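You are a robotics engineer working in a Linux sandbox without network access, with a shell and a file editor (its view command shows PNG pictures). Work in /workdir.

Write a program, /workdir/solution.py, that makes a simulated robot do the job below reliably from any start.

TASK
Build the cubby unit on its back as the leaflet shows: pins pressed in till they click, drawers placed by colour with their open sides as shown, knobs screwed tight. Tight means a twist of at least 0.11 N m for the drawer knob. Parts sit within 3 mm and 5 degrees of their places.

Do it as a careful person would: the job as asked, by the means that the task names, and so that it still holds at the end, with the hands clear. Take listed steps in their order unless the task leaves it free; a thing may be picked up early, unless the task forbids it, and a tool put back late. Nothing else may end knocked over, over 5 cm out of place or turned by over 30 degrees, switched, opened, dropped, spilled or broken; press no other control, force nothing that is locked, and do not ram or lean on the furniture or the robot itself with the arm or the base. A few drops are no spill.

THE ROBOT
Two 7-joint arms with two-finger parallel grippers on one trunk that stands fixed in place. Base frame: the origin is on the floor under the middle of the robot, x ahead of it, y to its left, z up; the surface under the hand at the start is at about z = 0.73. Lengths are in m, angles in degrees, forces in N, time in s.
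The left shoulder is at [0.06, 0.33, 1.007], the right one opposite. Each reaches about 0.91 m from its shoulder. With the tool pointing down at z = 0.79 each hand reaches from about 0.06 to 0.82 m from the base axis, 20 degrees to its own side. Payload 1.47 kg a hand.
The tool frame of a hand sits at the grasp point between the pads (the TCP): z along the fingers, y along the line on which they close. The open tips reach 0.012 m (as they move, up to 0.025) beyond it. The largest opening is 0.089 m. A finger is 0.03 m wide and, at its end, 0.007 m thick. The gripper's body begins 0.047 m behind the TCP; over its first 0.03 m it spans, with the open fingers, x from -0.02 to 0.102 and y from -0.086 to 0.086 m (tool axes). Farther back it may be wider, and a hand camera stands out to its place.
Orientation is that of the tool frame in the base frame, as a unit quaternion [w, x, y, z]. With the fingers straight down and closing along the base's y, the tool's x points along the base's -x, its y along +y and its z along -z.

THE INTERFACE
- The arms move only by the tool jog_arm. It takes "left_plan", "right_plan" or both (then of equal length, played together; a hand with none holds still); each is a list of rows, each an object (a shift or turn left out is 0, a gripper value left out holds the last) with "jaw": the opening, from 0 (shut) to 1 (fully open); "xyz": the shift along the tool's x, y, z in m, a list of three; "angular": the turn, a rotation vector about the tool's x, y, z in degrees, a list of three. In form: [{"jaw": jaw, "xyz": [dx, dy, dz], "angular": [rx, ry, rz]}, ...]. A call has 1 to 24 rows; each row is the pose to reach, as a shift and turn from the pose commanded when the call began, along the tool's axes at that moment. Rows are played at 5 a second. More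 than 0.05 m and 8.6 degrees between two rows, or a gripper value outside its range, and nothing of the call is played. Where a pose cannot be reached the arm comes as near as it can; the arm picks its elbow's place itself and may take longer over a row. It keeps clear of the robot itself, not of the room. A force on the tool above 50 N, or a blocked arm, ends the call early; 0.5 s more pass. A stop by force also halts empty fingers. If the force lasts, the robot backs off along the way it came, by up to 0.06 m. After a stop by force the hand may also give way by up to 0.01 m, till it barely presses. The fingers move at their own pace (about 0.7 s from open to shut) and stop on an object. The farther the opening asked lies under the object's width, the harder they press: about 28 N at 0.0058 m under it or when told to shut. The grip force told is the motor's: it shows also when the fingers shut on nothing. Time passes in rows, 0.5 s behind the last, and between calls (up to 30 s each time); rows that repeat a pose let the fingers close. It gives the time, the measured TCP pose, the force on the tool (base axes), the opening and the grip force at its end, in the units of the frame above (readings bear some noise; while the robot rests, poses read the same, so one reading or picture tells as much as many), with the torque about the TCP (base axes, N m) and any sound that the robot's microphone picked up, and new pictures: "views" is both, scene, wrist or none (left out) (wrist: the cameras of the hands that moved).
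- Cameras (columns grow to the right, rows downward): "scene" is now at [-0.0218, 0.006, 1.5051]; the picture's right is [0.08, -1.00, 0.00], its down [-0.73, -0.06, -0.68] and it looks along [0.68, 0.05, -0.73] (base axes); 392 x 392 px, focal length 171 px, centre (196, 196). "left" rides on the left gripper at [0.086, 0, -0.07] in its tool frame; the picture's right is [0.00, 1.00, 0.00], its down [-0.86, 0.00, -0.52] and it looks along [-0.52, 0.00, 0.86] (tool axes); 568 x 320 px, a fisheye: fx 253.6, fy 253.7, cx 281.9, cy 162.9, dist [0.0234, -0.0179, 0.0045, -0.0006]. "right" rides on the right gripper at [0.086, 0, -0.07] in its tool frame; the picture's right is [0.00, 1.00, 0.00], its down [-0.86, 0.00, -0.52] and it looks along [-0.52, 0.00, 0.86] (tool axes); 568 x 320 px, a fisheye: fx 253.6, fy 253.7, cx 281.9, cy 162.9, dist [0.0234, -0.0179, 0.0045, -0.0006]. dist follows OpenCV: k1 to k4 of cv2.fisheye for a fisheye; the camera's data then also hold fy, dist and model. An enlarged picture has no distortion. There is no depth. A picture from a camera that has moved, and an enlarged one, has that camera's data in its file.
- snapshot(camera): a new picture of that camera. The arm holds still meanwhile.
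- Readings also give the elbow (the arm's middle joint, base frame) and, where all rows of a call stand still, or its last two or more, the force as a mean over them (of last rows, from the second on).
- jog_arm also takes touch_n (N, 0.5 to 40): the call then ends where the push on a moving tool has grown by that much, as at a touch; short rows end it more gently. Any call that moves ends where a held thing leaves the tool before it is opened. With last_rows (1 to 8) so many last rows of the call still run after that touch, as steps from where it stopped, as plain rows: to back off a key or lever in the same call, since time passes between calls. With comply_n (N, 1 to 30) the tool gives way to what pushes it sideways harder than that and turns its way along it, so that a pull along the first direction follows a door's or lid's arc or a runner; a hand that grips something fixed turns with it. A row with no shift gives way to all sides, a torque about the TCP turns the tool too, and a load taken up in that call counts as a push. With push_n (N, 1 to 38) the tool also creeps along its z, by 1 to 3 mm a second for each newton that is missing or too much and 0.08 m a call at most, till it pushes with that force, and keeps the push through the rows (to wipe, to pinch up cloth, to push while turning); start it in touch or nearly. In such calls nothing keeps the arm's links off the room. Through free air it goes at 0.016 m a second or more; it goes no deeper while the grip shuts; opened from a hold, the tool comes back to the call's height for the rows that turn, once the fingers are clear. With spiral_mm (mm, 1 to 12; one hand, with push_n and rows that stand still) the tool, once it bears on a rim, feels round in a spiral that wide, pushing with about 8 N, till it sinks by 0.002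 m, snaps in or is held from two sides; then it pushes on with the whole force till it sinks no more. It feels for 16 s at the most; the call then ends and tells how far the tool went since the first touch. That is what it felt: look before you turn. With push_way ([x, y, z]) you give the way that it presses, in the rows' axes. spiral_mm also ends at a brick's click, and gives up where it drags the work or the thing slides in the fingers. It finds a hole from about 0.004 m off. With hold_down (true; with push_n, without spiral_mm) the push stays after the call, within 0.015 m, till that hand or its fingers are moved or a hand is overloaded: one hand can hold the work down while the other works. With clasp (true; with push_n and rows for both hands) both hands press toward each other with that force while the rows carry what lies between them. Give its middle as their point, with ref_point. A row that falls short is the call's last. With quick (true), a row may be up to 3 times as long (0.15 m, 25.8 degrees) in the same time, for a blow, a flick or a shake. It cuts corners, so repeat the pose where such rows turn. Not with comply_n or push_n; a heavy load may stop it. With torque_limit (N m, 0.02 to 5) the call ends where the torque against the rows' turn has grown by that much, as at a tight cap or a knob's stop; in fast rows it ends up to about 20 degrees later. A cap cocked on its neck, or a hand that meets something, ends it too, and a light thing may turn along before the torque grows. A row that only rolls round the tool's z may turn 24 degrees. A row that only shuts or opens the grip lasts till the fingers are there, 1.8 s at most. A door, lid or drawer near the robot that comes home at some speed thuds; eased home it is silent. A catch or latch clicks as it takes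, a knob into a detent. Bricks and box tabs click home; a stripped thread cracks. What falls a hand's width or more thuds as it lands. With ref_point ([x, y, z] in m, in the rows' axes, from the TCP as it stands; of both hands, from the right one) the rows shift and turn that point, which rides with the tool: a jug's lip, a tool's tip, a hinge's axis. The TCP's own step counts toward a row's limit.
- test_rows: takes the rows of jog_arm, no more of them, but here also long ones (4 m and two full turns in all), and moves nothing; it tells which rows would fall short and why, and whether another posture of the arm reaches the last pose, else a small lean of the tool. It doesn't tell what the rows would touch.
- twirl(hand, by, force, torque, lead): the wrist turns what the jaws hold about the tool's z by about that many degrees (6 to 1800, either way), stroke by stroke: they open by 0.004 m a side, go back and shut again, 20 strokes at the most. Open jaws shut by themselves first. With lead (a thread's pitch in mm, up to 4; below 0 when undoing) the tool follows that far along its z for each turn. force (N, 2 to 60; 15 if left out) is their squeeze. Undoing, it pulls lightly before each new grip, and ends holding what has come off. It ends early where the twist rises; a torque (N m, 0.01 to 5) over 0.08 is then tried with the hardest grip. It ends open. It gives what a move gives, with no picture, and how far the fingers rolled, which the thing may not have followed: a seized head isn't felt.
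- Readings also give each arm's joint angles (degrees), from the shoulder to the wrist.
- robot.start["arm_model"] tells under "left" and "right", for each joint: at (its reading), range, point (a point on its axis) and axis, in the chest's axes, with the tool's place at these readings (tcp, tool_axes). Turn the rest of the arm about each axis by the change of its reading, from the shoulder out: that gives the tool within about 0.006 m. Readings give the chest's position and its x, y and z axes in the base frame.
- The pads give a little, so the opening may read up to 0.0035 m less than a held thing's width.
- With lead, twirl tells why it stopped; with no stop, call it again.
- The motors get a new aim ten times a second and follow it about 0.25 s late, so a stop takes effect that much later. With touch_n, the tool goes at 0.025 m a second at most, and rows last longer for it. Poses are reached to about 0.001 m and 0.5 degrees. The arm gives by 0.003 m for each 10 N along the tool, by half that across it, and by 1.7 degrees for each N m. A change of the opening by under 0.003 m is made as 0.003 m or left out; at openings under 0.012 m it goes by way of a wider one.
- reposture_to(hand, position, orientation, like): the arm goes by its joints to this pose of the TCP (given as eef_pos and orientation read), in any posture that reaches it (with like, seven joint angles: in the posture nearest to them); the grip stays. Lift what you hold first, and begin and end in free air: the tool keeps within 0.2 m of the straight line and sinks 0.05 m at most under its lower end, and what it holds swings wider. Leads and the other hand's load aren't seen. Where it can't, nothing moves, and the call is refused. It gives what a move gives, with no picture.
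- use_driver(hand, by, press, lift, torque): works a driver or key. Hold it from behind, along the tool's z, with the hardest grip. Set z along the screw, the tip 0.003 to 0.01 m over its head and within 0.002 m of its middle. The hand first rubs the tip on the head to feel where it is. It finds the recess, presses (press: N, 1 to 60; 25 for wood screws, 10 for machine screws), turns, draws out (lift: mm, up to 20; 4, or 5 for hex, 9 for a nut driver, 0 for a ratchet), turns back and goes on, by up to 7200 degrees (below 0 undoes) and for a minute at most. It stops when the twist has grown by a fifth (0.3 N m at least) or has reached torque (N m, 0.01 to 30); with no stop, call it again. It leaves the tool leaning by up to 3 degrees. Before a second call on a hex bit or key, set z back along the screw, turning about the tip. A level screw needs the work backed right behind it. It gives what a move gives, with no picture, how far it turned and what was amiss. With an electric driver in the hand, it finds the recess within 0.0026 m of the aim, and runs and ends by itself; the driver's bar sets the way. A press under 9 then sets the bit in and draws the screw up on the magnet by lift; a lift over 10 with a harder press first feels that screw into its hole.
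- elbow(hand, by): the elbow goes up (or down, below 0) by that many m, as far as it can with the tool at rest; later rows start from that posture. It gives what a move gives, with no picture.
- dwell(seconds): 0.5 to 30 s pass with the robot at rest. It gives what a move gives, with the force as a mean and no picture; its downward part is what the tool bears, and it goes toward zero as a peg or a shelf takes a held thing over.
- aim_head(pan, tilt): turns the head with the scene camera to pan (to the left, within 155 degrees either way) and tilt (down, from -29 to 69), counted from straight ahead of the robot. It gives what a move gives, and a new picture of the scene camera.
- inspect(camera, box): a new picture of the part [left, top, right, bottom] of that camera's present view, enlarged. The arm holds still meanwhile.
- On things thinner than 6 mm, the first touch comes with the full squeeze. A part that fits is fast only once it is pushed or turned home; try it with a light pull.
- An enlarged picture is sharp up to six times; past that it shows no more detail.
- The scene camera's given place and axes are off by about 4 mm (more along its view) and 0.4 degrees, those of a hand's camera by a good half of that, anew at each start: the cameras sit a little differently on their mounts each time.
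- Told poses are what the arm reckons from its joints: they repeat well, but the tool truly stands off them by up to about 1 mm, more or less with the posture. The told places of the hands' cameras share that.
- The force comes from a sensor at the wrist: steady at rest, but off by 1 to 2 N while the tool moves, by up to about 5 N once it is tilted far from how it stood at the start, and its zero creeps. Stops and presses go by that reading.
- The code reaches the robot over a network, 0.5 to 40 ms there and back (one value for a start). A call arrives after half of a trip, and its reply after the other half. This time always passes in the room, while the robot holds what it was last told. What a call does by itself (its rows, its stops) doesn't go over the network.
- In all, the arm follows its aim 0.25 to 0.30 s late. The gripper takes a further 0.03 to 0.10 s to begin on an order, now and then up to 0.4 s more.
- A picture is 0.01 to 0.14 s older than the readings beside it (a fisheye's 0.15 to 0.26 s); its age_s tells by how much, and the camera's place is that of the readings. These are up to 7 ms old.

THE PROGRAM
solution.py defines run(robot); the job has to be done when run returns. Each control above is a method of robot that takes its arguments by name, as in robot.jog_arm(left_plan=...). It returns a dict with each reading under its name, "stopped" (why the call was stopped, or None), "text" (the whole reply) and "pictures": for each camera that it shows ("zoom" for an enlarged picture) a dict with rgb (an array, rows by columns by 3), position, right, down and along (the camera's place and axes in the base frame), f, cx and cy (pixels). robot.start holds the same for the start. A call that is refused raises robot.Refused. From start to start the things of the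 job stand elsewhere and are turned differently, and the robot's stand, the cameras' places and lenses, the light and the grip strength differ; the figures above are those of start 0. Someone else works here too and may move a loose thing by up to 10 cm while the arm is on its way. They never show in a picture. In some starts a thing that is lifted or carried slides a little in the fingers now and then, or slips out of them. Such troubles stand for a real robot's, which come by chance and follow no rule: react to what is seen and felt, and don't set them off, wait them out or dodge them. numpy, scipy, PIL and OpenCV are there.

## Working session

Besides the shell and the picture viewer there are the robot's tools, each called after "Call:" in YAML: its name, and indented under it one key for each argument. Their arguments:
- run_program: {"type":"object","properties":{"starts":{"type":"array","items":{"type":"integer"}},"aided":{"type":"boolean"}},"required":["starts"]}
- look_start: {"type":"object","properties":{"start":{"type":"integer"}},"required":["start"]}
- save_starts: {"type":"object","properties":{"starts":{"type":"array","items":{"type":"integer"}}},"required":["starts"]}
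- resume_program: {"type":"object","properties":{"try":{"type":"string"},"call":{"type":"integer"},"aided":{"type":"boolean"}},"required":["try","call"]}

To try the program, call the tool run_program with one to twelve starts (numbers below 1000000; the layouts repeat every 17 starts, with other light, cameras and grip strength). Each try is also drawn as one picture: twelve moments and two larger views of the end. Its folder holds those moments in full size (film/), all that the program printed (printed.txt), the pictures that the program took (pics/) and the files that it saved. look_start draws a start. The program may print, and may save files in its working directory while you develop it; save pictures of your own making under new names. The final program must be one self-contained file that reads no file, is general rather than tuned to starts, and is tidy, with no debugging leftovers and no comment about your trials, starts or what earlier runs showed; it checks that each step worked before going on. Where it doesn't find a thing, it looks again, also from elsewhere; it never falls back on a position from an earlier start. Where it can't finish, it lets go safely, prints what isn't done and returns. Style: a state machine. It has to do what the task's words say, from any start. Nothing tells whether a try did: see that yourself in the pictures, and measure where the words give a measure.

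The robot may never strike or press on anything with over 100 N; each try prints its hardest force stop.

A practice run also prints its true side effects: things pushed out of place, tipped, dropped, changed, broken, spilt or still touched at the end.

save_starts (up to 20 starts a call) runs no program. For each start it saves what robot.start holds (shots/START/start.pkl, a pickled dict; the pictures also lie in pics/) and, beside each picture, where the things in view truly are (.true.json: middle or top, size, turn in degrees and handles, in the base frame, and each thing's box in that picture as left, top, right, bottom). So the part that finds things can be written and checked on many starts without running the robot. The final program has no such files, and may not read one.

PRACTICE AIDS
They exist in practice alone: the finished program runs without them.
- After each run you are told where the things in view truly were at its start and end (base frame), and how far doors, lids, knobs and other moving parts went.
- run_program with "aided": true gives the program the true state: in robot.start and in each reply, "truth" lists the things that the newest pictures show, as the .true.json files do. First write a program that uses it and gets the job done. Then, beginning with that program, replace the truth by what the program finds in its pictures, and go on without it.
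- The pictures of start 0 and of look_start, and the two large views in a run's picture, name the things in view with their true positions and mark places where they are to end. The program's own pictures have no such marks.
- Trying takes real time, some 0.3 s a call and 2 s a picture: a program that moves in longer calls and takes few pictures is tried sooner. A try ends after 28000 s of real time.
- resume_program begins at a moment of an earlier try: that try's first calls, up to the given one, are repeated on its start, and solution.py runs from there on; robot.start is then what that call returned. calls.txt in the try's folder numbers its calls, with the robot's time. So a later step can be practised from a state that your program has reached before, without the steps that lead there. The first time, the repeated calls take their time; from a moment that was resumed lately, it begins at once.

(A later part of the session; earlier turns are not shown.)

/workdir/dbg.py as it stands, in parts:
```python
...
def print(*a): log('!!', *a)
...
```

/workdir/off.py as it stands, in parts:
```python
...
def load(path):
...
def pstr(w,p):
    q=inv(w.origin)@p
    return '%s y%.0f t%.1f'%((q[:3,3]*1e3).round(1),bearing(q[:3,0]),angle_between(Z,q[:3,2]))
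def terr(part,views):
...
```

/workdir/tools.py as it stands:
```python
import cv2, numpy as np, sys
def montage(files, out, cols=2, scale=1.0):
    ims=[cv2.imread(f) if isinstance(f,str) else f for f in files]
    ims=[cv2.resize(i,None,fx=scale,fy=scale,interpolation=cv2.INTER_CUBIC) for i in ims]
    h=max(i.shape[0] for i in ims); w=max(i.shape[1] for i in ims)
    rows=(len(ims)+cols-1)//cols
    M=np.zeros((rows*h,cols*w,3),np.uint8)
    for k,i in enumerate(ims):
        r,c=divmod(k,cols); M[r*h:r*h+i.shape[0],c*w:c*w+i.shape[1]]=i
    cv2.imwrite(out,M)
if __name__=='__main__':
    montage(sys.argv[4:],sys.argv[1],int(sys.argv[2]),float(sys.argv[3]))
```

```bash
cd /workdir; sed -n 1,200p runs/021_start20/log.txt | grep -v align | cut -c1-200 | awk '$1>205 && $1<300' | head -90; ls runs/021_start20 runs/021_start20/film; cat off.py; cat t13.py; cat t6.py; cat dbg.py parts/dbg.py 2>/dev/null | head -150
```

```text
 210.8   confirm side panel [37, 38] True 0.53>0.56 d [ 0.7 -0.  -0.3] rot 0.1 [  0.5 100.1 107.9] y-180 t0.3 ERR[-1.   0.3  0. ] ty-90.0 tt0
 216.2   confirm side panel [39, 40] True 0.57>0.57 d [0.1 0.  0.2] rot 0.1 [  0.1 100.   70.2] y-0 t0.1 ERR[0.2 0.1 0.2] ty-90.0 tt0
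 216.2 STEP 2 shelf board left [ 88.9 300.4  58. ] y90 t0.0 lean 15 roll -89 g [  5.4   0.  -15.9] w12 FIT 0.8 cpu 0.3
 216.2 PICK #151
 223.1   confirm shelf board [41] True 0.66>0.73 d [0.1 1.4 0. ] rot 0.0 [ 89.  301.7  58. ] y90 t0.0 ERR[-0.1  1.5 -0. ] ty-90.0 tt0
 230.6    #162 jog_arm {} stopped in row 3 (left hand): the held thing left the tool [] tcp [ 89.3 306.7 129.6] w0.0
 230.6 !! PICK: the left hand did not get there: stopped in row 3 (left hand): the held thing left the tool; the commanded pose is now the measured one
 230.6 RECOVER #162
 232.8 SURVEY #164
 245.1   confirm shelf board [42, 43, 44, 45] True 0.37>0.54 d [-5.  -0.3  0.1] rot 0.0 [ 23.9 299.8  58. ] y-90 t0.0 ERR[-3.2 -0.1  0. ] ty-90.0 tt5
 245.1   update [42, 43, 44, 45] [ 88.8 319.3  19.9] y0 t0.0 cpu 2 missing {}
 245.1     + shelf board 0.64 [ 34.1 308.4  46.3] y89 t61.5 ERR[-0.4 -0.3  1.6] ty-91.0 tt60
 245.1 STEP 2 shelf board left [-31.2 299.9  58. ] y-90 t0.0 lean 15 roll 107 g [  5.4   0.  -15.9] w12 FIT 0.8 cpu 0.1
 245.1 PICK #176
 249.8   confirm shelf board [46] True 0.70>0.71 d [-0.1 -0.2  0. ] rot 0.0 [-31.2 299.7  58. ] y-90 t0.0 ERR[-0.4 -0.1  0. ] ty-90.0 tt0
 257.5   leg FIT [64.  0. 70.] y90 t0.0 0.8
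 257.5 FIT #185
 268.6   confirm shelf board [47, 48] True 0.49>0.50 d [-0.2  1.  -0.4] rot 0.1 [ 62.9   1.7 170. ] y90 t0.4 ERR[-0.   1.1 -0. ] ty90.0 tt0
 273.9    #194 jog_arm {'touch_n': 12} stopped in row 17 (left hand): touch [] tcp [64.3  3.6 96.2] w12.0
 275.9   confirm shelf board [49, 50] True 0.41>0.54 d [-0.1  1.   0.4] rot 1.9 [ 63.7   0.6 146.2] y90 t1.8 ERR[0.1 0.8 0.2] ty90.0 tt2
 286.1   confirm shelf board [51, 52] True 0.57>0.57 d [0.1 0.  0.2] rot 0.0 [64.1  0.  70.2] y90 t0.0 ERR[-0.8  0.5  0.3] ty90.0 tt0
 286.1 !! CHOOSE: there is no shelf board that a hand can take
 286.1 RECOVER #204
 289.4 SURVEY #206
 297.4    #213 reposture_to {'like': [18.289423985192066, 0.0, 0.0, 110.0, 0.0, 70.0, -99.8960124934743]}  [] tcp [ -7.4 242.1 256.9] w88.8 [19.3, 11.3, -1.6, 96.3, -7.9, 71.0, -97.8]
runs/021_start20:
a032.pkl
a034.pkl
a037.pkl
a039.pkl
a047.pkl
a049.pkl
a051.pkl
c031.pkl
c032.pkl
c034.pkl
c036.pkl
c037.pkl
c039.pkl
c041.pkl
c046.pkl
c047.pkl
c049.pkl
c051.pkl
calls.txt
film
film.png
log.txt
pics
printed.txt
solution.py
u015.pkl
u019.pkl
u023.pkl
u027.pkl
u042.pkl
u053.pkl
u057.pkl
u061.pkl
u065.pkl
v000.pkl
v001.pkl
v002.pkl
v003.pkl
v004.pkl
v005.pkl
v006.pkl
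v007.pkl
v008.pkl
v009.pkl
v010.pkl
v011.pkl
v012.pkl
v013.pkl
v014.pkl
v015.pkl
v016.pkl
v017.pkl
v018.pkl
v019.pkl
v020.pkl
v021.pkl
v022.pkl
v023.pkl
v024.pkl
v025.pkl
v026.pkl
v027.pkl
v028.pkl
v029.pkl
v030.pkl
v031.pkl
v032.pkl
v033.pkl
v034.pkl
v035.pkl
v036.pkl
v037.pkl
v038.pkl
v039.pkl
v040.pkl
v041.pkl
v042.pkl
v043.pkl
v044.pkl
v045.pkl
v046.pkl
v047.pkl
v048.pkl
v049.pkl
v050.pkl
v051.pkl
v052.pkl
v053.pkl
v054.pkl
v055.pkl
v056.pkl
v057.pkl
v058.pkl
v059.pkl
v060.pkl
v061.pkl
v062.pkl
v063.pkl
v064.pkl
v065.pkl
v066.pkl
v067.pkl
v068.pkl

runs/021_start20/film:
00_0s.png
01_18s.png
02_41s.png
03_59s.png
04_85s.png
05_111s.png
06_146s.png
07_175s.png
08_220s.png
09_262s.png
10_328s.png
11_368s.png
# offline loader for debug dumps
import pickle, glob, sys, time, os
src=''.join(open(f).read() for f in sorted(glob.glob('/workdir/parts/*.py')))
exec(compile(src,'parts','exec'))
np.set_printoptions(suppress=True, linewidth=220, precision=1, legacy='1.25')
SH={s.name:s for s in [PANEL,SIDE,SHELF,DIVIDER,PIN,KNOB,PIN_BLOCK,*DRAWERS.values()]}
def load(path):
    d=pickle.load(open(path,'rb')); folder=os.path.dirname(path)
    w=World(d['origin']); w.props=[Solids(*c) for c in d['props']]; w.colours=d['colours']
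    w.parts=[Part(SH[n],p,s) for n,p,s in d['parts']]
    w.steps=leaflet_steps(w.origin,w.colours)
    for s,(k,f) in zip(w.steps,d['steps']): s.part=None if k is None else w.parts[k]; s.fast=f
    cams={}
    for k,(m,wood) in d['cams'].items():
        cams[k]=Camera((.002,.3)); cams[k].mount=m; cams[k].wood=wood
    views=[getview(folder,n,cams) for n in d['views']]
    d['cams']=cams
    return w,views,d
def getview(folder,n,cams):
    p,name,scr,truth=pickle.load(open('%s/v%03d.pkl'%(folder,n),'rb'))
    p['rgb']=cv2.imdecode(p['rgb'],1)
    v=View(p,cams[name],Solids(*scr)); v.rgb=p['rgb']; v.truth=truth; v.n=n; v.name=name
    return v
def pstr(w,p):
    q=inv(w.origin)@p
    return '%s y%.0f t%.1f'%((q[:3,3]*1e3).round(1),bearing(q[:3,0]),angle_between(Z,q[:3,2]))
def terr(part,views):
    T=[t for v in views for t in (v.truth or [])]
    lo,hi=part.solids.bounds(); c=(lo.min(0)+hi.max(0))/2
    key=part.shape.name.split()[-1] if part.shape not in DRAWERS.values() else part.shape.name
    key={'panel':'side','board':'shelf'}.get(key,key)
    T=[t for t in T if key in t['name'] and (key!='knob' or 'small' not in t['name']) and norm(c-t['centre'])<.03]
    if not T: return None,''
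    t=min(T,key=lambda t:norm(c-t['centre']))
    return norm(c-t['centre'])*1e3,'ERR%s ty%s tt%s'%(((c-t['centre'])*1e3).round(1),t['yaw'],t['tilt'])
def draw(views,items,w,out='tmp/a.png',cols=2,scale=1.0,crop=None):
    from tools import montage
    L=[]
    for v in views:
        S=2; im=cv2.resize(v.rgb[...,::-1].copy(),None,fx=S,fy=S,interpolation=cv2.INTER_CUBIC)
        for k,(shape,pose) in enumerate(items):
            pts,_,_=v.seen(shape.marks.at(pose),shape.solids.at(pose))
            for u in v.project(pts): cv2.circle(im,tuple(((u+.5)*S).astype(int).tolist()),1,[(0,0,255),(0,255,0),(255,0,0),(255,0,255),(0,255,255)][k%5],-1)
        if crop is not None:
            u=((v.project(crop[0])+.5)*S).astype(int); h=int(crop[1]*v.focal/norm(crop[0]-v.eye)*S)
            im=cv2.copyMakeBorder(im,2000,2000,2000,2000,cv2.BORDER_CONSTANT)[u[1]+2000-h:u[1]+2000+h,u[0]+2000-h:u[0]+2000+h]
        L.append(cv2.resize(im,(int(640*scale),)*2,interpolation=cv2.INTER_AREA))
    montage(L,out,cols,1.0)
from off import *
from tools import montage
L=[]
for a in sys.argv[1:]:
    run,n=a.split(':')
    p=pickle.load(open('runs/%s/v%03d.pkl'%(run,int(n)),'rb'))[0]
    im=cv2.imdecode(p['rgb'],1)[...,::-1].copy(); print(a,im.shape,p['f'])
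    L.append(cv2.resize(im,(480,480),interpolation=cv2.INTER_AREA))
montage(L,'tmp/a.png',4)
from off import *
for f in sys.argv[1:]:
    w,views,d=load(f); old=list(w.parts); t=time.time()
    w.update(views,d['centre'],AREA_REACH,d['least'])
    print(f,'%.1fs'%(time.time()-t),{k.name:n for k,n in w.missing().items()})
    for p in w.parts:
        if p not in old: print('   +',p.shape.name,'%.2f'%match(p.shape,p.pose,views,w.solids(p)),pstr(w,p.pose),terr(p,views)[1])


# ======== practice only
import pickle, time, traceback, builtins
_log = open('log.txt', 'w'); _J = [None]; _N = [0]
np.set_printoptions(suppress=True, linewidth=220, precision=1, legacy='1.25')
def log(*a):
    j = _J[0]; _log.write(('%6.1f ' % j.rig.readings['t'] if j else '') + ' '.join(map(str, a)) + '\n'); _log.flush()
def print(*a): log('!!', *a)
def pstr(p):
    w = _J[0].world; q = inv(w.origin) @ p if w else p
    return '%s y%.0f t%.1f' % ((q[:3, 3] * 1e3).round(1), bearing(q[:3, 0]), angle_between(Z, q[:3, 2]))
def truth_err(part):
    T = _J[0].rig.readings.get('truth') or []
    lo, hi = part.solids.bounds(); c = (lo.min(0) + hi.max(0)) / 2
    key = part.shape.name.split()[-1] if part.shape not in DRAWERS.values() else part.shape.name
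    key = {'panel': 'side', 'board': 'shelf'}.get(key, key)
    T = [t for t in T if key in t['name'] and (key != 'knob' or 'small' not in t['name']) and norm(c - t['centre']) < .03]
    if not T: return ''
    t = min(T, key=lambda t: norm(c - t['centre']))
    return 'ERR%s ty%s tt%s' % (((c - t['centre']) * 1e3).round(1), t['yaw'], t['tilt'])
_pic = Eyes.picture
def picture(self, arm, point, radius):
    v = _pic(self, arm, point, radius); v.n = _N[0]; _N[0] += 1
    p = dict(self.rig.readings['pictures']['zoom']); ok, p['rgb'] = cv2.imencode('.png', p['rgb'])
    pickle.dump((p, arm.side if arm else 'scene', v.screens.columns, self.rig.readings.get('truth')), open('v%03d.pkl' % v.n, 'wb'))
    return v
Eyes.picture = picture
def dump(name, extra):
    j = _J[0]; w = j.world
    pickle.dump(dict(origin=w.origin, props=[p.columns for p in w.props], colours=w.colours, parts=[(p.shape.name, p.pose, p.slack) for p in w.parts],
                     steps=[(w.parts.index(s.part) if s.part in w.parts else None, s.fast) for s in w.steps],
                     cams={k: (c.mount, c.wood) for k, c in j.eyes.cameras.items()}, **extra), open(name + '.pkl', 'wb'))
_conf = World.confirm; _quiet = [0]
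def confirm(self, part, views, axes=None, least=0.3):
    before = part.pose
    if not _quiet[0]: dump('c%03d' % views[0].n, dict(views=[v.n for v in views], part=self.parts.index(part), axes=axes))
    ok = _conf(self, part, views, axes, least)
    s0, s1 = (match(part.shape, p, views, self.solids(part), .65) for p in (before, part.pose))
    d = (part.pose - before)[:3, 3] * 1e3
    if not _quiet[0] or not ok or norm(d) > 2:
        log('  confirm', part.shape.name, [v.n for v in views], ok, '%.2f>%.2f' % (s0, s1), 'd', d, 'rot %.1f' % (angle_between(before[:3, 2], part.pose[:3, 2])), pstr(part.pose), truth_err(part), *([(part.votes - part.votes[0]).round(2).tolist()] if part.votes.any() else []))
    return ok
World.confirm = confirm
_al = World.align
def align(self, views):
    dump('a%03d' % views[0].n, dict(views=[v.n for v in views])); o = self.origin; t = views[1].told
    _al(self, views); q = inv(o) @ self.origin; m = inv(o) @ views[1].told @ inv(t) @ o
    log('  align', (q[:2, 3] * 1e3).round(1), '%.2f' % bearing(q[:3, 0]), 'aside', (m[:3, 3] * 1e3).round(1), 'eye', (apply(inv(o), views[1].eye) * 1e3).round(0))
World.align = align
_upd = World.update
def update(self, views, centre, reach, least):
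    dump('u%03d' % views[0].n, dict(views=[v.n for v in views], centre=centre, least=least))
    t = time.process_time(); old = list(self.parts); _quiet[0] = 1; _upd(self, views, centre, reach, least); _quiet[0] = 0
    log('  update', [v.n for v in views], pstr(shift(centre)), 'cpu %.0f' % (time.process_time() - t), 'missing', {k.name: n for k, n in self.missing().items()})
    for p in self.parts:
        if p not in old: log('    +', p.shape.name, '%.2f' % match(p.shape, p.pose, views, self.solids(p)), pstr(p.pose), truth_err(p))
World.update = update
_call = Rig.call; _C = [0]
def call(self, tool, **kw):
    _C[0] += 1
    r = _call(self, tool, **kw)
    heard = [l for l in r['text'].split('\n') if 'heard' in l]
    if r['stopped'] or heard or tool in ('twirl', 'reposture_to') or 'spiral_mm' in kw or 'fall short' in r['text']:
        a = _J[0].arm; a = next((b for b in self.arms if b.side == kw.get('hand') or b.side + '_plan' in kw), a)
        log('   #%d' % _C[0], tool, {k: v for k, v in kw.items() if 'plan' not in k and k not in ('push_way', 'position', 'orientation', 'hand')}, (r['stopped'] or (r['text'] if tool == 'test_rows' else '')).split('; the commanded')[0].replace('the force on the tool changed by as much as was asked', 'touch')[:170], heard, 'tcp', pstr(a.pose).split(' y')[0], 'w%.1f' % (a.opening * 1e3), *([a.reading('joint angles')] if tool in ('test_rows', 'reposture_to') else []))
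    return r
Rig.call = call
def _wrap(name):
    f = getattr(Job, name)
    def g(self):
        _J[0] = self; t = time.process_time()
        if name == 'choose' and self.world.steps:
            k = next((i for i, s in enumerate(self.world.steps) if not s.done), 99)
            if k >= STOP_AT: return State.REVIEW if k == 99 else State.FINISH
        if name not in ('choose', 'route', 'check'): log(name.upper(), '#%d' % _C[0])
        if sum(self.troubles.values()) >= MAX_TROUBLES and name not in ('finish',): return State.FINISH
        s = f(self)
        if name == 'choose' and s is State.PICK:
            a, part, g = self.hold; tool = part.pose @ g; leg = self.routes.legs[self.rig.arms.index(a)][self.nearest_grasp()]
            log('STEP', self.world.steps.index(self.step), part.shape.name, a.side, pstr(part.pose), 'lean %.0f roll %.0f' % (angle_between(-Z, tool[:3, 2]), a.roll_for(tool)), 'g', g[:3, 3] * 1e3, 'w%.0f' % (self.width * 1e3), leg.kind.name, '%.1f' % leg.cost, 'cpu %.1f' % (time.process_time() - t))
        if name == 'route': log('  leg', self.leg.kind.name, pstr(self.leg.goal), '%.1f' % self.leg.cost)
        if name == 'calibrate': log(self.world.origin[:3, 3] * 1e3, self.world.colours, *[(k, (c.mount[:3, 3] * 1e3).round(1), rotvec(c.mount).round(2).tolist(), c.wood.round(2).tolist()) for k, c in self.eyes.cameras.items()])
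        if name == 'read_leaflet' and STOP_AT == -2 or name == 'calibrate' and STOP_AT == -1: builtins.print(self.world.origin[:2, 3] * 1e3, self.world.colours); return State.DONE
        return s
    setattr(Job, name, g)
for _s in State:
    if _s is not State.DONE: _wrap(_s.name.lower())
_run = run; MAX_TROUBLES = 6
def run(robot):
    try: _run(robot)
    except Exception: log(traceback.format_exc()); builtins.print('CRASH')
    j = _J[0]; builtins.print('done', sum(s.done for s in j.world.steps), 'troubles', sum(j.troubles.values()))
```

```bash
cd /workdir; python t13.py 021_start20:53 021_start20:54 021_start20:55 021_start20:56 021_start32:53 021_start32:54 021_start32:55 021_start32:56; cat runs/021_start32/log.txt | grep -v align | cut -c1-200 | awk '$1>205 && $1<330' | head -40
```

```text
021_start20:53 (568, 568, 3) 373.7
021_start20:54 (568, 568, 3) 373.6
021_start20:55 (568, 568, 3) 373.7
021_start20:56 (392, 392, 3) 965.5
021_start32:53 (568, 568, 3) 373.6
021_start32:54 (568, 568, 3) 373.7
021_start32:55 (568, 568, 3) 373.7
021_start32:56 (392, 392, 3) 973.0
 207.3   leg FIT [  0. 100.  70.] y180 t0.0 0.0
 207.3 FIT #144
 214.1   confirm side panel [37, 38] True 0.49>0.54 d [-1.5  0.  -0.4] rot 0.1 [ -1.   98.1 108.6] y180 t0.5 ERR[-1.4  0.3  0.8] ty90.0 tt0
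 219.3   confirm side panel [39, 40] True 0.54>0.55 d [ 0.1 -0.   0.2] rot 0.1 [  0.1 100.   70.2] y0 t0.1 ERR[-0.2 -0.1  0.3] ty90.0 tt0
 219.3 STEP 2 shelf board left [ 89.2 300.7  57.9] y90 t0.0 lean 15 roll -89 g [  5.4   0.  -15.9] w12 FIT 0.8 cpu 0.3
 219.3 PICK #156
 226.1   confirm shelf board [41] True 0.63>0.70 d [0.5 1.8 0. ] rot 0.0 [ 89.7 302.5  57.9] y90 t0.0 ERR[-0.3  2.3  0.1] ty-90.0 tt0
 233.5   leg FIT [64.  0. 70.] y90 t0.0 0.8
 233.5 FIT #167
 240.3   confirm shelf board [42, 43] True 0.42>0.45 d [-0.5  0.5 -0.3] rot 0.1 [ 65.1   0.4 168.7] y90 t0.2 ERR[ 0.5  1.9 -1.2] ty-90.0 tt0
 246.2    #175 jog_arm {'touch_n': 12} stopped in row 15 (left hand): touch [] tcp [64.5  3.5 99.6] w12.0
 248.1   confirm shelf board [44, 45] True 0.49>0.54 d [0.1 0.2 0.8] rot 0.3 [ 64.1  -1.6 147.2] y90 t0.4 ERR[-0.1  2.4 -0.7] ty-90.0 tt0
 257.9   confirm shelf board [46, 47] True 0.57>0.58 d [ 0.1 -0.  -0. ] rot 0.1 [64.1 -0.  70. ] y90 t0.1 ERR[0.8 1.1 0.1] ty-90.0 tt0
 257.9 STEP 3 shelf board left [-31.1 299.7  57.9] y-90 t0.0 lean 0 roll 99 g [  0.    0.  -15.1] w12 FIT 0.0 cpu 0.1
 257.9 PICK #185
 267.9   confirm shelf board [48] True 0.70>0.73 d [-0.2  0.6  0. ] rot 0.0 [-31.3 300.3  57.9] y-90 t0.0 ERR[-1.   0.6  0.1] ty-90.0 tt0
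 275.1    #197 jog_arm {} stopped in row 3 (left hand): the held thing left the tool [] tcp [-31.5 299.5 130.2] w0.0
 275.1 !! PICK: the left hand did not get there: stopped in row 3 (left hand): the held thing left the tool; the commanded pose is now the measured one
 275.1 RECOVER #197
 275.1 SURVEY #197
 292.2   confirm shelf board [49, 50, 51, 52] True 0.31>0.43 d [ 5.4  0.5 -0. ] rot 0.0 [ 34.5 300.4  57.9] y90 t0.0 ERR[2.7 0.6 0. ] ty-90.0 tt5
 292.2   update [49, 50, 51, 52] [-31.5 299.5  19.8] y0 t0.0 cpu 2 missing {}
 292.2     + shelf board 0.69 [ 23.2 299.3  45.1] y90 t61.0 ERR[-1.1  0.5  1.2] ty-90.0 tt60
 292.2 !! CHOOSE: there is no shelf board that a hand can take
 292.2 RECOVER #210
 292.2 SURVEY #210
 303.9    #216 reposture_to {'like': [17.803781905575043, 0.0, 0.0, 110.0, 0.0, 70.0, -100.10962582407078]}  [] tcp [  5.  243.3 256.6] w88.7 [20.0, 13.4, -3.0, 93.7, -7.4, 71.5, -98.7]
 314.1   update [53, 54, 55, 56] [ 34.5 300.4  19.8] y0 t0.0 cpu 1 missing {}
 314.1 !! CHOOSE: there is no shelf board that a hand can take
 314.1 RECOVER #225
 314.1 SURVEY #225
 323.7    #231 reposture_to {'like': [17.90091198106621, 0.0, 0.0, 110.0, 0.0, 70.0, -100.0449502436098]}  [] tcp [  4.  242.8 256.1] w88.7 [19.9, 13.3, -2.7, 93.9, -7.7, 71.5, -98.1]
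```

View /workdir/tmp/a.png

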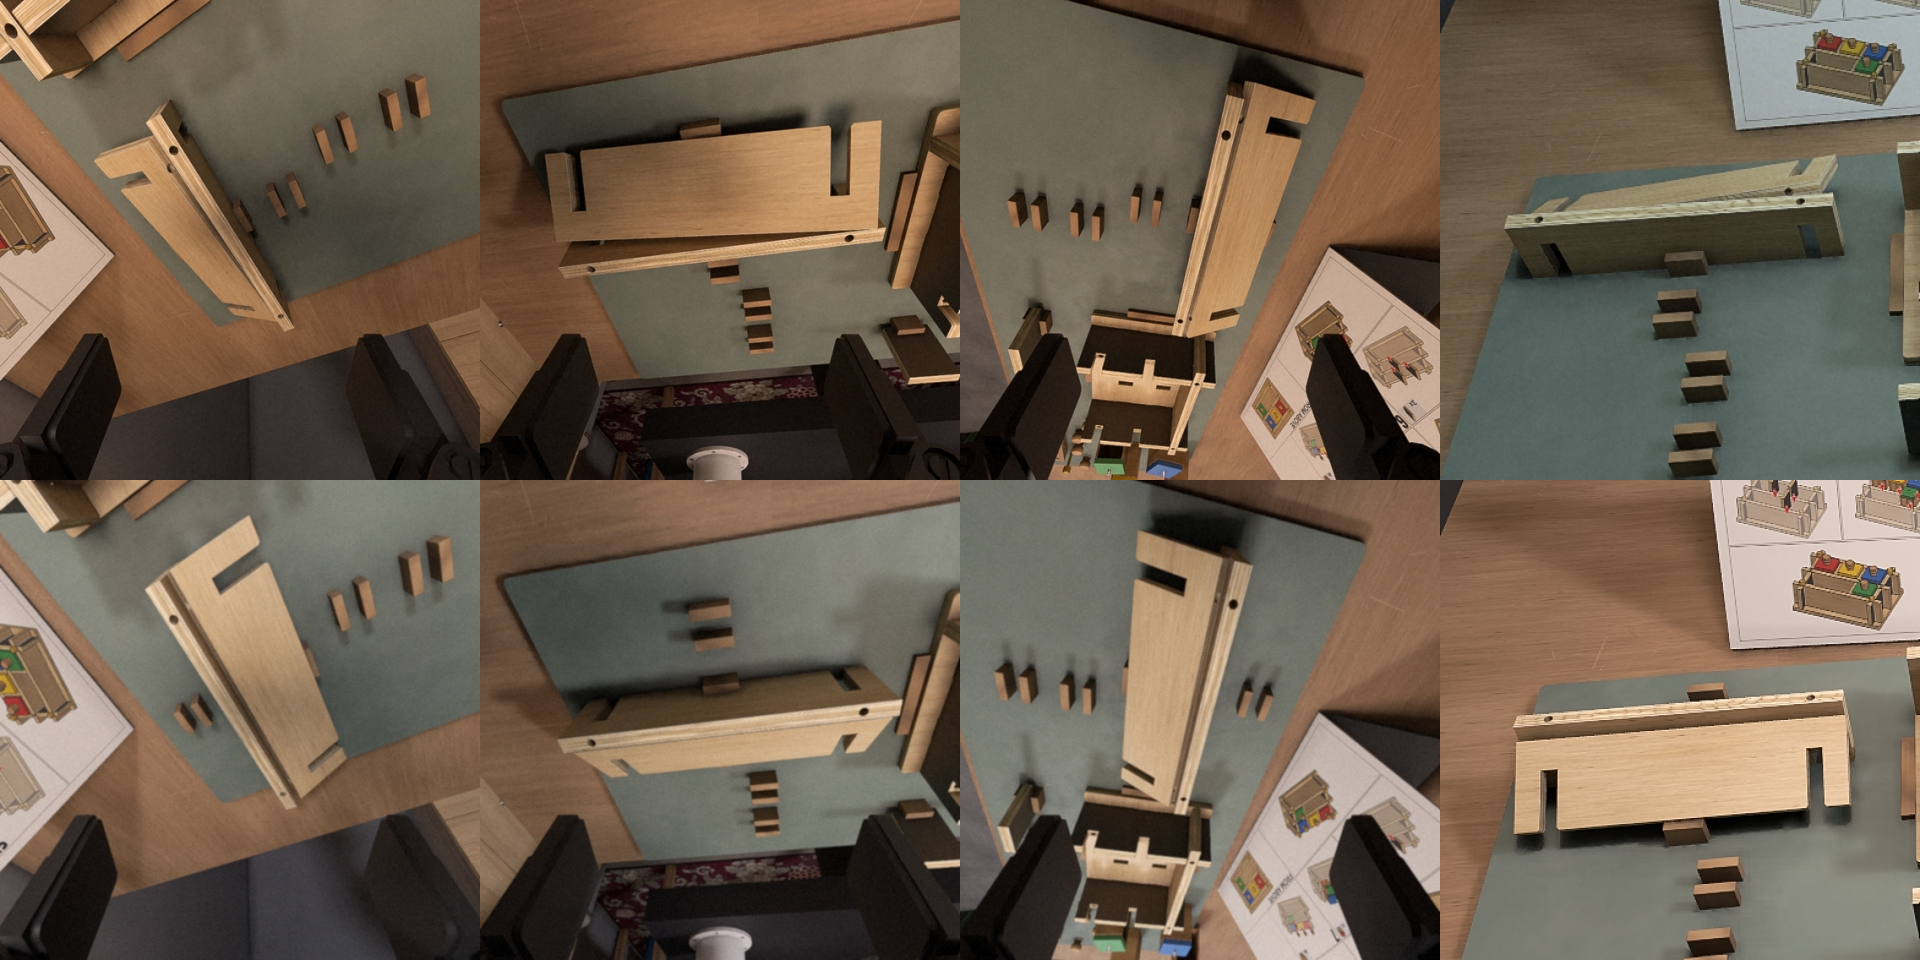

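```bash
cd /workdir; for f in runs/*/log.txt; do grep -H -B12 'held thing left' $f | grep -E 'STEP|held thing left the tool \[|leg' | cut -c1-190; done | tail -50
```

```text
runs/014_start4/log.txt- 982.5 STEP 0 side panel left [-41.   91.5  78.4] y-178 t5.6 lean 6 roll 37 g [64.   0.  -4.1] w12 FIT 0.0 cpu 0.1
runs/014_start4/log.txt- 994.5   leg FIT [  -0. -100.   70.] y180 t0.0 0.0
runs/014_start9/log.txt- 220.1 STEP 0 side panel right [-90.9 269.7  66. ] y90 t0.0 lean 0 roll 34 g [ 0.   0.  -4.1] w12 FIT 0.0 cpu 0.3
runs/014_start9/log.txt- 235.3   leg FIT [   0. -100.   70.] y0 t0.0 0.0
runs/015_start5/log.txt- 281.5 STEP 4 shelf board left [ 30.7 299.9  58. ] y90 t0.0 lean 0 roll -92 g [ 0.   0.  -4.1] w12 FIT 0.0 cpu 0.0
runs/015_start5/log.txt- 298.4 STEP 4 shelf board left [ 30.8 299.7  58. ] y-90 t0.0 lean 0 roll 88 g [ 0.   0.  -4.1] w12 FIT 0.0 cpu 0.0
runs/015_start5/log.txt: 310.0    #233 jog_arm {} stopped in row 3 (left hand): the held thing left the tool [] tcp [ 30.6 299.2 140.9] w0.0
runs/019_start29/log.txt- 229.3 STEP 2 shelf board left [-29.  299.8  58. ] y90 t0.0 lean 0 roll -80 g [  0.    0.  -15.1] w12 FIT 0.3 cpu 0.3
runs/019_start29/log.txt- 243.4   leg FIT [64.  0. 70.] y90 t0.0 0.3
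runs/019_start29/log.txt- 260.4 STEP 3 shelf board left [ 30.5 300.3  58. ] y90 t0.0 lean 0 roll -81 g [  0.    0.  -15.1] w12 FIT 0.0 cpu 0.1
runs/019_start29/log.txt: 274.4    #198 jog_arm {} stopped in row 3 (left hand): the held thing left the tool [] tcp [ 29.6 299.3 128.9] w0.0
runs/019_start29/log.txt- 675.2 STEP 14 yellow drawer right [ -13.  -305.5   67.7] y-95 t0.0 lean 0 roll -2 g [0.  0.  8.7] w53 FIT 1.6 cpu 0.1
runs/019_start29/log.txt- 689.2   leg FIT [ 32.   0. 102.] y-90 t0.0 1.6
runs/019_start29/log.txt- 703.9 STEP 15 red drawer right [  59.9 -314.4   67.8] y-179 t0.0 lean 0 roll -85 g [0.  0.  8.7] w53 FIT 1.6 cpu 0.2
runs/019_start29/log.txt: 719.6    #543 jog_arm {} stopped in row 1 (right hand): the held thing left the tool [] tcp [  60.6 -314.2  102.2] w0.0
runs/021_start20/log.txt- 191.0 STEP 1 side panel left [-89.8 270.3  66.1] y-90 t0.0 lean 0 roll 104 g [  0.    0.  -15.1] w12 FIT 0.0 cpu 0.0
runs/021_start20/log.txt- 203.9   leg FIT [ -0. 100.  70.] y180 t0.0 0.0
runs/021_start20/log.txt- 216.2 STEP 2 shelf board left [ 88.9 300.4  58. ] y90 t0.0 lean 15 roll -89 g [  5.4   0.  -15.9] w12 FIT 0.8 cpu 0.3
runs/021_start20/log.txt: 230.6    #162 jog_arm {} stopped in row 3 (left hand): the held thing left the tool [] tcp [ 89.3 306.7 129.6] w0.0
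runs/021_start30/log.txt- 669.0   leg FIT [ 32.   0. 102.] y-90 t0.0 1.6
runs/021_start30/log.txt- 683.6 STEP 15 red drawer right [  65.1 -321.2   68. ] y-83 t0.0 lean 0 roll 11 g [0.  0.  8.7] w53 FIT 2.7 cpu 0.1
runs/021_start30/log.txt- 698.4   leg FIT [ 32.   66.7 102. ] y-90 t0.0 2.7
runs/021_start30/log.txt: 699.9    #516 jog_arm {} stopped in row 6 (right hand): the held thing left the tool ['heard: thud'] tcp [  50.7 -178.9  208. ] w0.0
runs/021_start31/log.txt- 257.8   leg FIT [64. -0. 70.] y90 t0.0 0.8
runs/021_start31/log.txt- 275.2 STEP 3 shelf board left [-30.5 299.9  57.9] y-90 t0.0 lean 0 roll 99 g [  0.    0.  -15.1] w12 FIT 0.0 cpu 0.1
runs/021_start31/log.txt- 293.5   leg FIT [ 0.  0. 70.] y90 t0.0 0.0
runs/021_start31/log.txt: 294.9    #211 jog_arm {} stopped in row 5 (left hand): the held thing left the tool [] tcp [-25.3 249.1 133.7] w0.0
runs/021_start31/log.txt- 707.6   leg FIT [-32.  -66.7  94. ] y-90 t0.0 1.0
runs/021_start31/log.txt- 715.7   leg SET_DOWN [-160.   180.    68.1] y30 t0.0 8.5
runs/021_start31/log.txt: 723.3    #540 jog_arm {} stopped in row 14 (right hand): the held thing left the tool ['heard: thud'] tcp [-160.6  179.6  109.9] w0.0
runs/021_start32/log.txt- 233.5   leg FIT [64.  0. 70.] y90 t0.0 0.8
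runs/021_start32/log.txt- 257.9 STEP 3 shelf board left [-31.1 299.7  57.9] y-90 t0.0 lean 0 roll 99 g [  0.    0.  -15.1] w12 FIT 0.0 cpu 0.1
runs/021_start32/log.txt: 275.1    #197 jog_arm {} stopped in row 3 (left hand): the held thing left the tool [] tcp [-31.5 299.5 130.2] w0.0
runs/021_start34/log.txt- 605.5 STEP 12 green drawer right [ -37.8 -220.6   67.8] y-68 t0.0 lean 0 roll 9 g [0.  0.  8.7] w53 FIT 1.0 cpu 0.2
runs/021_start34/log.txt: 622.6    #454 jog_arm {} stopped in row 3 (right hand): the held thing left the tool [] tcp [ -37.6 -221.5  163.4] w19.6
```

```bash
cd /workdir; for s in 30 31 34; do echo == $s; grep -E -B4 -A5 '!! [A-Z_]*:' runs/021_start$s/log.txt | grep -v align | cut -c1-175; done
```

```text
== 30
 690.2   confirm red drawer [108] True 0.46>0.53 d [-2.5  0.2 -0.1] rot 0.0 [  62.6 -321.    67.9] y-82 t0.0 ERR[-1.3  1.   0.5] ty7.0 tt0 [0.0, -0.47, -2.01, -0.72]
 698.4   leg FIT [ 32.   66.7 102. ] y-90 t0.0 2.7
 698.4 FIT #514
 699.9    #516 jog_arm {} stopped in row 6 (right hand): the held thing left the tool ['heard: thud'] tcp [  50.7 -178.9  208. ] w0.0
 699.9 !! FIT: the right hand did not get there: stopped in row 6 (right hand): the held thing left the tool; the commanded pose is now the measured one
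 699.9 RECOVER #516
 699.9 SURVEY #516
 714.1   update [109, 110, 111, 112] [  50.7 -178.9   20. ] y0 t0.0 cpu 2 missing {}
 714.1     + red drawer 0.56 [  63.  -258.2   68. ] y6 t0.0 ERR[ 1.1 -0.1  0.6] ty6.0 tt0
 714.1 STEP 15 red drawer right [  63.  -258.2   68. ] y6 t0.0 lean 0 roll 94 g [0.  0.  8.7] w53 FIT 2.7 cpu 0.1
== 31
 286.0   confirm shelf board [52] True 0.70>0.74 d [-0.5 -0.3  0. ] rot 0.0 [-31.  299.6  57.9] y-90 t0.0 ERR[0.1 1.  0. ] ty-90.0 tt0
 293.5   leg FIT [ 0.  0. 70.] y90 t0.0 0.0
 293.5 FIT #209
 294.9    #211 jog_arm {} stopped in row 5 (left hand): the held thing left the tool [] tcp [-25.3 249.1 133.7] w0.0
 294.9 !! FIT: the left hand did not get there: stopped in row 5 (left hand): the held thing left the tool; the commanded pose is now the measured one
 294.9 RECOVER #211
 294.9 SURVEY #211
 311.9   update [53, 54, 55, 56] [-25.3 249.1  20.1] y0 t0.0 cpu 1 missing {}
 311.9     + shelf board 0.71 [-101.6  288.2   16.4] y-100 t89.9 ERR[-0.1  0.8  0.5] ty-100.0 tt90
 311.9 STEP 3 shelf board left [ 29.4 300.   57.9] y90 t0.0 lean 0 roll -82 g [  0.    0.  -15.1] w12 FIT 0.0 cpu 0.1
--
 687.9   leg FIT [-32.  -66.7  94. ] y-90 t0.0 1.0
 687.9 FIT #515
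 695.6   confirm green drawer [115, 116] True 0.31>0.37 d [ 0.6 -0.5  0.3] rot 0.2 [-31.2 -67.2 180.4] y90 t0.3 ERR[-1.2  0.4  0. ] ty90.0 tt0 [0.0, -3.18, -2.79, -1.85]
 695.6 !! FIT: the green drawer is held otherwise than planned
 695.6 RECOVER #521
 697.0   leg SET_DOWN [-160.   180.    68.1] y30 t0.0 8.5
 697.0 SET_DOWN #522
 704.9   confirm green drawer [117, 118] True 0.52>0.52 d [-0.1  0.1  0.3] rot 0.3 [-159.3  180.3   98.1] y-150 t0.3 ERR[-0.7  0.8 -0.3] ty29.0 tt0 [0.0, -1.78, -0.0, -0.26]
 704.9 !! SET_DOWN: the green drawer is held otherwise than planned
 704.9 RECOVER #528
 707.6   leg FIT [-32.  -66.7  94. ] y-90 t0.0 1.0
 707.6 FIT #529
 714.4   confirm green drawer [119, 120] True 0.31>0.37 d [-0.2  0.6 -0.5] rot 1.3 [-32.1 -66.1 179.7] y90 t1.5 ERR[-0.5 -0.1  0. ] ty90.0 tt1 [0.0, -3.24, -3.08, -2.31]
 714.4 !! FIT: the green drawer is held otherwise than planned
 714.4 RECOVER #535
 715.7   leg SET_DOWN [-160.   180.    68.1] y30 t0.0 8.5
 715.7 SET_DOWN #536
 723.3    #540 jog_arm {} stopped in row 14 (right hand): the held thing left the tool ['heard: thud'] tcp [-160.6  179.6  109.9] w0.0
 723.3 !! SET_DOWN: the right hand did not get there: stopped in row 14 (right hand): the held thing left the tool; the commanded pose is now the measured one
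 723.3 RECOVER #540
 725.4 SURVEY #542
 745.4   update [121, 122, 123, 124] [-161.8  179.2   20. ] y0 t0.0 cpu 1 missing {}
 745.4     + green drawer 0.56 [-157.9  185.3   68. ] y30 t0.0 ERR[-0.3  0.9  0.7] ty30.0 tt0
 745.4 STEP 12 green drawer right [-157.9  185.3   68. ] y30 t0.0 lean 0 roll 68 g [0.  0.  8.7] w53 FIT 1.0 cpu 0.1
== 34
 444.9   confirm shelf board [72, 73] True 0.53>0.53 d [-0.2  0.1  0. ] rot 0.0 [-64.    0.3  70. ] y90 t0.0 ERR[-0.1 -0.6  0.1] ty-90.0 tt0
 451.6 FASTEN #334
 459.4    #339 jog_arm {'touch_n': 28} stopped in row 15 (right hand): touch [] tcp [-62.4 -99.2 120.7] w0.0
 463.7    #341 jog_arm {'touch_n': 36} stopped in row 15 (right hand): touch [] tcp [-60.8 -97.7 118.3] w0.0
 465.7 !! FASTEN: the locking pin did not go home
 465.7 RECOVER #343
 465.7 SURVEY #343
 482.8   confirm locking pin [74, 75, 76, 77] True 0.13>0.60 d [ -0.6  -0.6 -14.8] rot 2.6 [-63.7 -99.9  83.5] y-150 t2.7 
 482.8   update [74, 75, 76, 77] [-63.2 -99.5  19.9] y0 t0.0 cpu 1 missing {}
 482.8 FASTEN #356
--
 605.5 PICK #441
 609.7    #443 reposture_to {'like': [1.0767089339576867, 0.0, 0.0, 110.0, 0.0, 70.0, 91.03813858639086]}  [] tcp [-31.7 168.2 350.2] w88.8 [-16.6, 4.4, 19.6, 97.4, 37.3, 79.3
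 613.9   confirm green drawer [97] True 0.64>0.71 d [ 0.2 -0.9 -0. ] rot 0.0 [ -37.6 -221.5   67.8] y-68 t0.0 ERR[-0.1 -1.1  0.3] ty-68.0 tt0 [0.0, -1.31, -2.02, -1.44]
 622.6    #454 jog_arm {} stopped in row 3 (right hand): the held thing left the tool [] tcp [ -37.6 -221.5  163.4] w19.6
 622.6 !! PICK: the right hand did not get there: stopped in row 3 (right hand): the held thing left the tool; the commanded pose is now the measured one
 622.6 RECOVER #454
 622.6 SURVEY #454
 636.6   confirm knob [98, 99, 100, 101] False 0.07>0.07 d [0. 0. 0.] rot 0.0 [ -95.7 -251.5    9.8] y0 t0.0 ERR[11.8  4.9 -0.2] ty-105.0 tt0
 636.6   confirm knob [98, 99, 100, 101] True 0.14>0.59 d [-10.1   3.9   0. ] rot 0.0 [-105.6 -191.9    9.8] y0 t0.1 ERR[-0.1 -0.4 -0.2] ty-91.0 tt0
 636.6   update [98, 99, 100, 101] [ -37.6 -221.5   20. ] y0 t0.0 cpu 3 missing {}
--
1159.1    #674 twirl {'by': 720, 'lead': 1.0, 'torque': 0.16}  [] tcp [ 31.6 -66.2 111.6] w35.2
1192.7    #678 twirl {'by': 720, 'lead': 1.0, 'torque': 0.16} the twist at the wrist rose to the torque asked for [] tcp [ 31.7 -65.5 111.4] w35.2
1195.4   confirm knob [140, 141] True 0.46>0.48 d [-0.3 -0.2  0.3] rot 0.3 [ 32.  -65.9 102.3] y0 t0.3 ERR[-0.5  0.1  0.4] ty29.0 tt0
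1195.4 !! CHOOSE: there is no knob that a hand can take
1195.4 RECOVER #682
1195.4 SURVEY #682
1222.0   update [142, 143, 144, 145] [ -58.1 -367.5   20.1] y0 t0.1 cpu 1 missing {}
1222.0 !! CHOOSE: there is no knob that a hand can take
1222.0 RECOVER #697
1222.0 SURVEY #697
1239.9    #705 reposture_to {'like': [-4.459534470504693, 0.0, 0.0, 110.0, 0.0, 70.0, 0.07216660898089344]}  [] tcp [   6.8 -372.   300.2] w88.8 [-4.0, 20.0, -0.7, 75.4, 0.3, 
1246.7   update [146, 147, 148, 149] [ -58.  -367.3   20.1] y0 t0.1 cpu 1 missing {}
1246.7 !! CHOOSE: there is no knob that a hand can take
1246.7 RECOVER #711
1246.7 SURVEY #711
1268.6   update [150, 151, 152, 153] [ -58.2 -367.4   20.1] y0 t0.1 cpu 1 missing {}
1268.6 !! CHOOSE: there is no knob that a hand can take
1268.6 RECOVER #723
1268.6 FINISH #723
1268.6 !! Not done: knob, knob.
```

```bash
cd /workdir; cat runs/021_start34/log.txt | grep -v align | cut -c1-185 | awk '($1>415 && $1<510) || ($1>620 && $1<660)'; python - <<'E'
from off import *
w,views,d=load('runs/021_start34/u142.pkl')
for p in w.parts: print(p.shape.name,pstr(w,p.pose),terr(p,views)[1])
E
python t13.py 021_start34:142 021_start34:143 021_start34:144 021_start34:145 021_start31:115 021_start31:116 021_start31:117 021_start31:118
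```

```text
 420.9    #309 jog_arm {'touch_n': 28} stopped in row 17 (right hand): touch [] tcp [-62.  103.8 120.5] w0.0
 425.6    #311 jog_arm {'touch_n': 36}  ['heard: snap'] tcp [-62.7 102.3 106. ] w0.0
 427.9   confirm locking pin [69, 70] True 0.46>0.48 d [ 0.3 -0.1 -0.2] rot 0.4 [-63.8 100.   81.8] y0 t0.4 ERR[-0.6 -1.5 -0. ] ty-117.0 tt0
 427.9 STEP 8 locking pin right [-177.9 -280.    35.8] y0 t0.0 lean 0 roll -98 g [ 0.  0. 15.] w16 FIT 0.8 cpu 0.5
 427.9 PICK #315
 432.1   confirm locking pin [71] True 0.37>0.54 d [0.8 0.1 0. ] rot 0.0 [-177.1 -279.9   35.8] y0 t0.0 
 439.5   leg FIT [-63.6 -99.8  96. ] y30 t0.0 0.8
 439.5 FIT #324
 444.9   confirm locking pin [72, 73] True 0.50>0.55 d [-0.4  0.1  0.6] rot 0.2 [ -65.2 -100.3  148.7] y0 t0.4 
 444.9   confirm shelf board [72, 73] True 0.53>0.53 d [-0.2  0.1  0. ] rot 0.0 [-64.    0.3  70. ] y90 t0.0 ERR[-0.1 -0.6  0.1] ty-90.0 tt0
 451.6 FASTEN #334
 459.4    #339 jog_arm {'touch_n': 28} stopped in row 15 (right hand): touch [] tcp [-62.4 -99.2 120.7] w0.0
 463.7    #341 jog_arm {'touch_n': 36} stopped in row 15 (right hand): touch [] tcp [-60.8 -97.7 118.3] w0.0
 465.7 !! FASTEN: the locking pin did not go home
 465.7 RECOVER #343
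 465.7 SURVEY #343
 482.8   confirm locking pin [74, 75, 76, 77] True 0.13>0.60 d [ -0.6  -0.6 -14.8] rot 2.6 [-63.7 -99.9  83.5] y-150 t2.7 
 482.8   update [74, 75, 76, 77] [-63.2 -99.5  19.9] y0 t0.0 cpu 1 missing {}
 482.8 FASTEN #356
 491.5    #359 jog_arm {'touch_n': 28} stopped in row 19 (right hand): touch ['heard: snap'] tcp [-62.2 -99.2 106.4] w0.0
 493.5   confirm locking pin [78, 79] True 0.54>0.54 d [-0.   0.2 -0.2] rot 0.6 [-63.9 -99.5  81.8] y0 t0.7 
 493.5 STEP 9 divider right [-160.8   95.1   65.7] y91 t0.0 lean 0 roll 42 g [  0.    0.  -15.1] w12 FIT 0.0 cpu 0.1
 493.5 PICK #363
 498.1   confirm divider [80] True 0.38>0.63 d [-1.6 -2.1 -0.1] rot 0.0 [-162.3   93.    65.6] y90 t0.0 ERR[-0.8 -1.4 -0.2] ty0.0 tt0
 505.8   leg FIT [ 32.  -33.3  70. ] y-0 t0.0 0.0
 505.8 FIT #372
 622.6    #454 jog_arm {} stopped in row 3 (right hand): the held thing left the tool [] tcp [ -37.6 -221.5  163.4] w19.6
 622.6 !! PICK: the right hand did not get there: stopped in row 3 (right hand): the held thing left the tool; the commanded pose is now the measured one
 622.6 RECOVER #454
 622.6 SURVEY #454
 636.6   confirm knob [98, 99, 100, 101] False 0.07>0.07 d [0. 0. 0.] rot 0.0 [ -95.7 -251.5    9.8] y0 t0.0 ERR[11.8  4.9 -0.2] ty-105.0 tt0
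 636.6   confirm knob [98, 99, 100, 101] True 0.14>0.59 d [-10.1   3.9   0. ] rot 0.0 [-105.6 -191.9    9.8] y0 t0.1 ERR[-0.1 -0.4 -0.2] ty-91.0 tt0
 636.6   update [98, 99, 100, 101] [ -37.6 -221.5   20. ] y0 t0.0 cpu 3 missing {}
 636.6     + green drawer 0.49 [-129.2 -267.8   13.1] y-67 t90.0 ERR[4.2 2.  0.1] ty-67.0 tt90
 636.6     + knob 0.46 [ -59.  -368.3  -11.8] y-180 t180.0 
 636.6 STEP 12 green drawer right [-129.2 -267.8   13.1] y-67 t90.0 lean 45 roll 24 g [ 0.  29.9  4.9] w53 SET_DOWN 10.6 cpu 2.1
 636.6 PICK #466
 645.2   confirm green drawer [102] True 0.60>0.63 d [ 0.3 -0.5  0. ] rot 0.1 [-129.  -268.4   13.2] y-68 t90.0 ERR[4.5 1.4 0.2] ty-67.0 tt90 [0.0, -0.91, -2.74, -1.04]
 653.0   leg SET_DOWN [-160.   180.    67.9] y180 t0.0 10.6
 653.0 SET_DOWN #475
 659.0   confirm green drawer [103, 104] True 0.56>0.62 d [0.7 0.6 0.4] rot 0.7 [-158.8  180.7   96.4] y180 t0.5 ERR[ 0.1  0.5 -0. ] ty-180.0 tt1 [0.0, -1.97, -2.26, -0.65]
yellow drawer [32. -0. 80.] y-90 t0.0 ERR[-0.3 -1.   0.6] ty-90.0 tt0
block [-160.6 -267.4   13.9] y90 t0.1 
blue drawer [ 32.2 -65.7  80. ] y-90 t0.0 ERR[-0.2  0.3  0.6] ty-90.0 tt0
knob [-32.2 -66.  102. ] y-0 t0.1 
knob [ 32.2 -65.7 102. ] y0 t0.1 ERR[-0.2  0.3  0.1] ty29.0 tt0
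knob [ -58.1 -367.5   10. ] y0 t0.1 
locking pin [-63.9 -99.7  82. ] y0 t0.0 
locking pin [ 64.  100.1  82. ] y0 t0.0 ERR[1.  0.1 0.2] ty-41.0 tt0
locking pin [-64.1 100.2  82. ] y0 t0.0 ERR[0.9 0.4 0.3] ty-117.0 tt0
locking pin [  64.  -100.3   82. ] y0 t0.0 
red drawer [32.  66.7 80. ] y-90 t0.0 ERR[-0.1  0.7  0.7] ty-90.0 tt0
shelf board [ 0. -0. 70.] y90 t0.0 ERR[0.7 0.1 0.2] ty-90.0 tt0
shelf board [64.1 -0.3 70. ] y90 t0.0 ERR[-0.2 -0.3  0.1] ty-90.0 tt0
shelf board [-64.    0.3  70. ] y90 t0.0 ERR[ 0.7 -0.5  0.2] ty-90.0 tt0
side panel [  0. 100.  70.] y0 t0.0 ERR[1.  0.1 0.2] ty90.0 tt0
side panel [   0. -100.   70.] y0 t0.0 ERR[-0.6  0.1  0.1] ty90.0 tt0
divider [-32.  -33.3  70. ] y0 t0.0 ERR[ 0.6 -1.1  0.1] ty-90.0 tt0
divider [ 32.  -33.3  70. ] y0 t0.0 ERR[ 0.6 -1.3  0.1] ty-90.0 tt0
divider [32.  33.3 70. ] y0 t0.0 ERR[-0.2 -0.6  0.2] ty90.0 tt0
green drawer [-32.2 -66.   80. ] y-90 t0.0 ERR[0.3 0.2 0.6] ty-90.0 tt0
knob [ -58.3 -368.2  -11.7] y-180 t179.9 
021_start34:142 (568, 568, 3) 373.6
021_start34:143 (568, 568, 3) 373.7
021_start34:144 (568, 568, 3) 373.7
021_start34:145 (392, 392, 3) 958.1
021_start31:115 (568, 568, 3) 469.5
021_start31:116 (568, 568, 3) 844.4
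021_start31:117 (568, 568, 3) 378.9
021_start31:118 (392, 392, 3) 930.1
```

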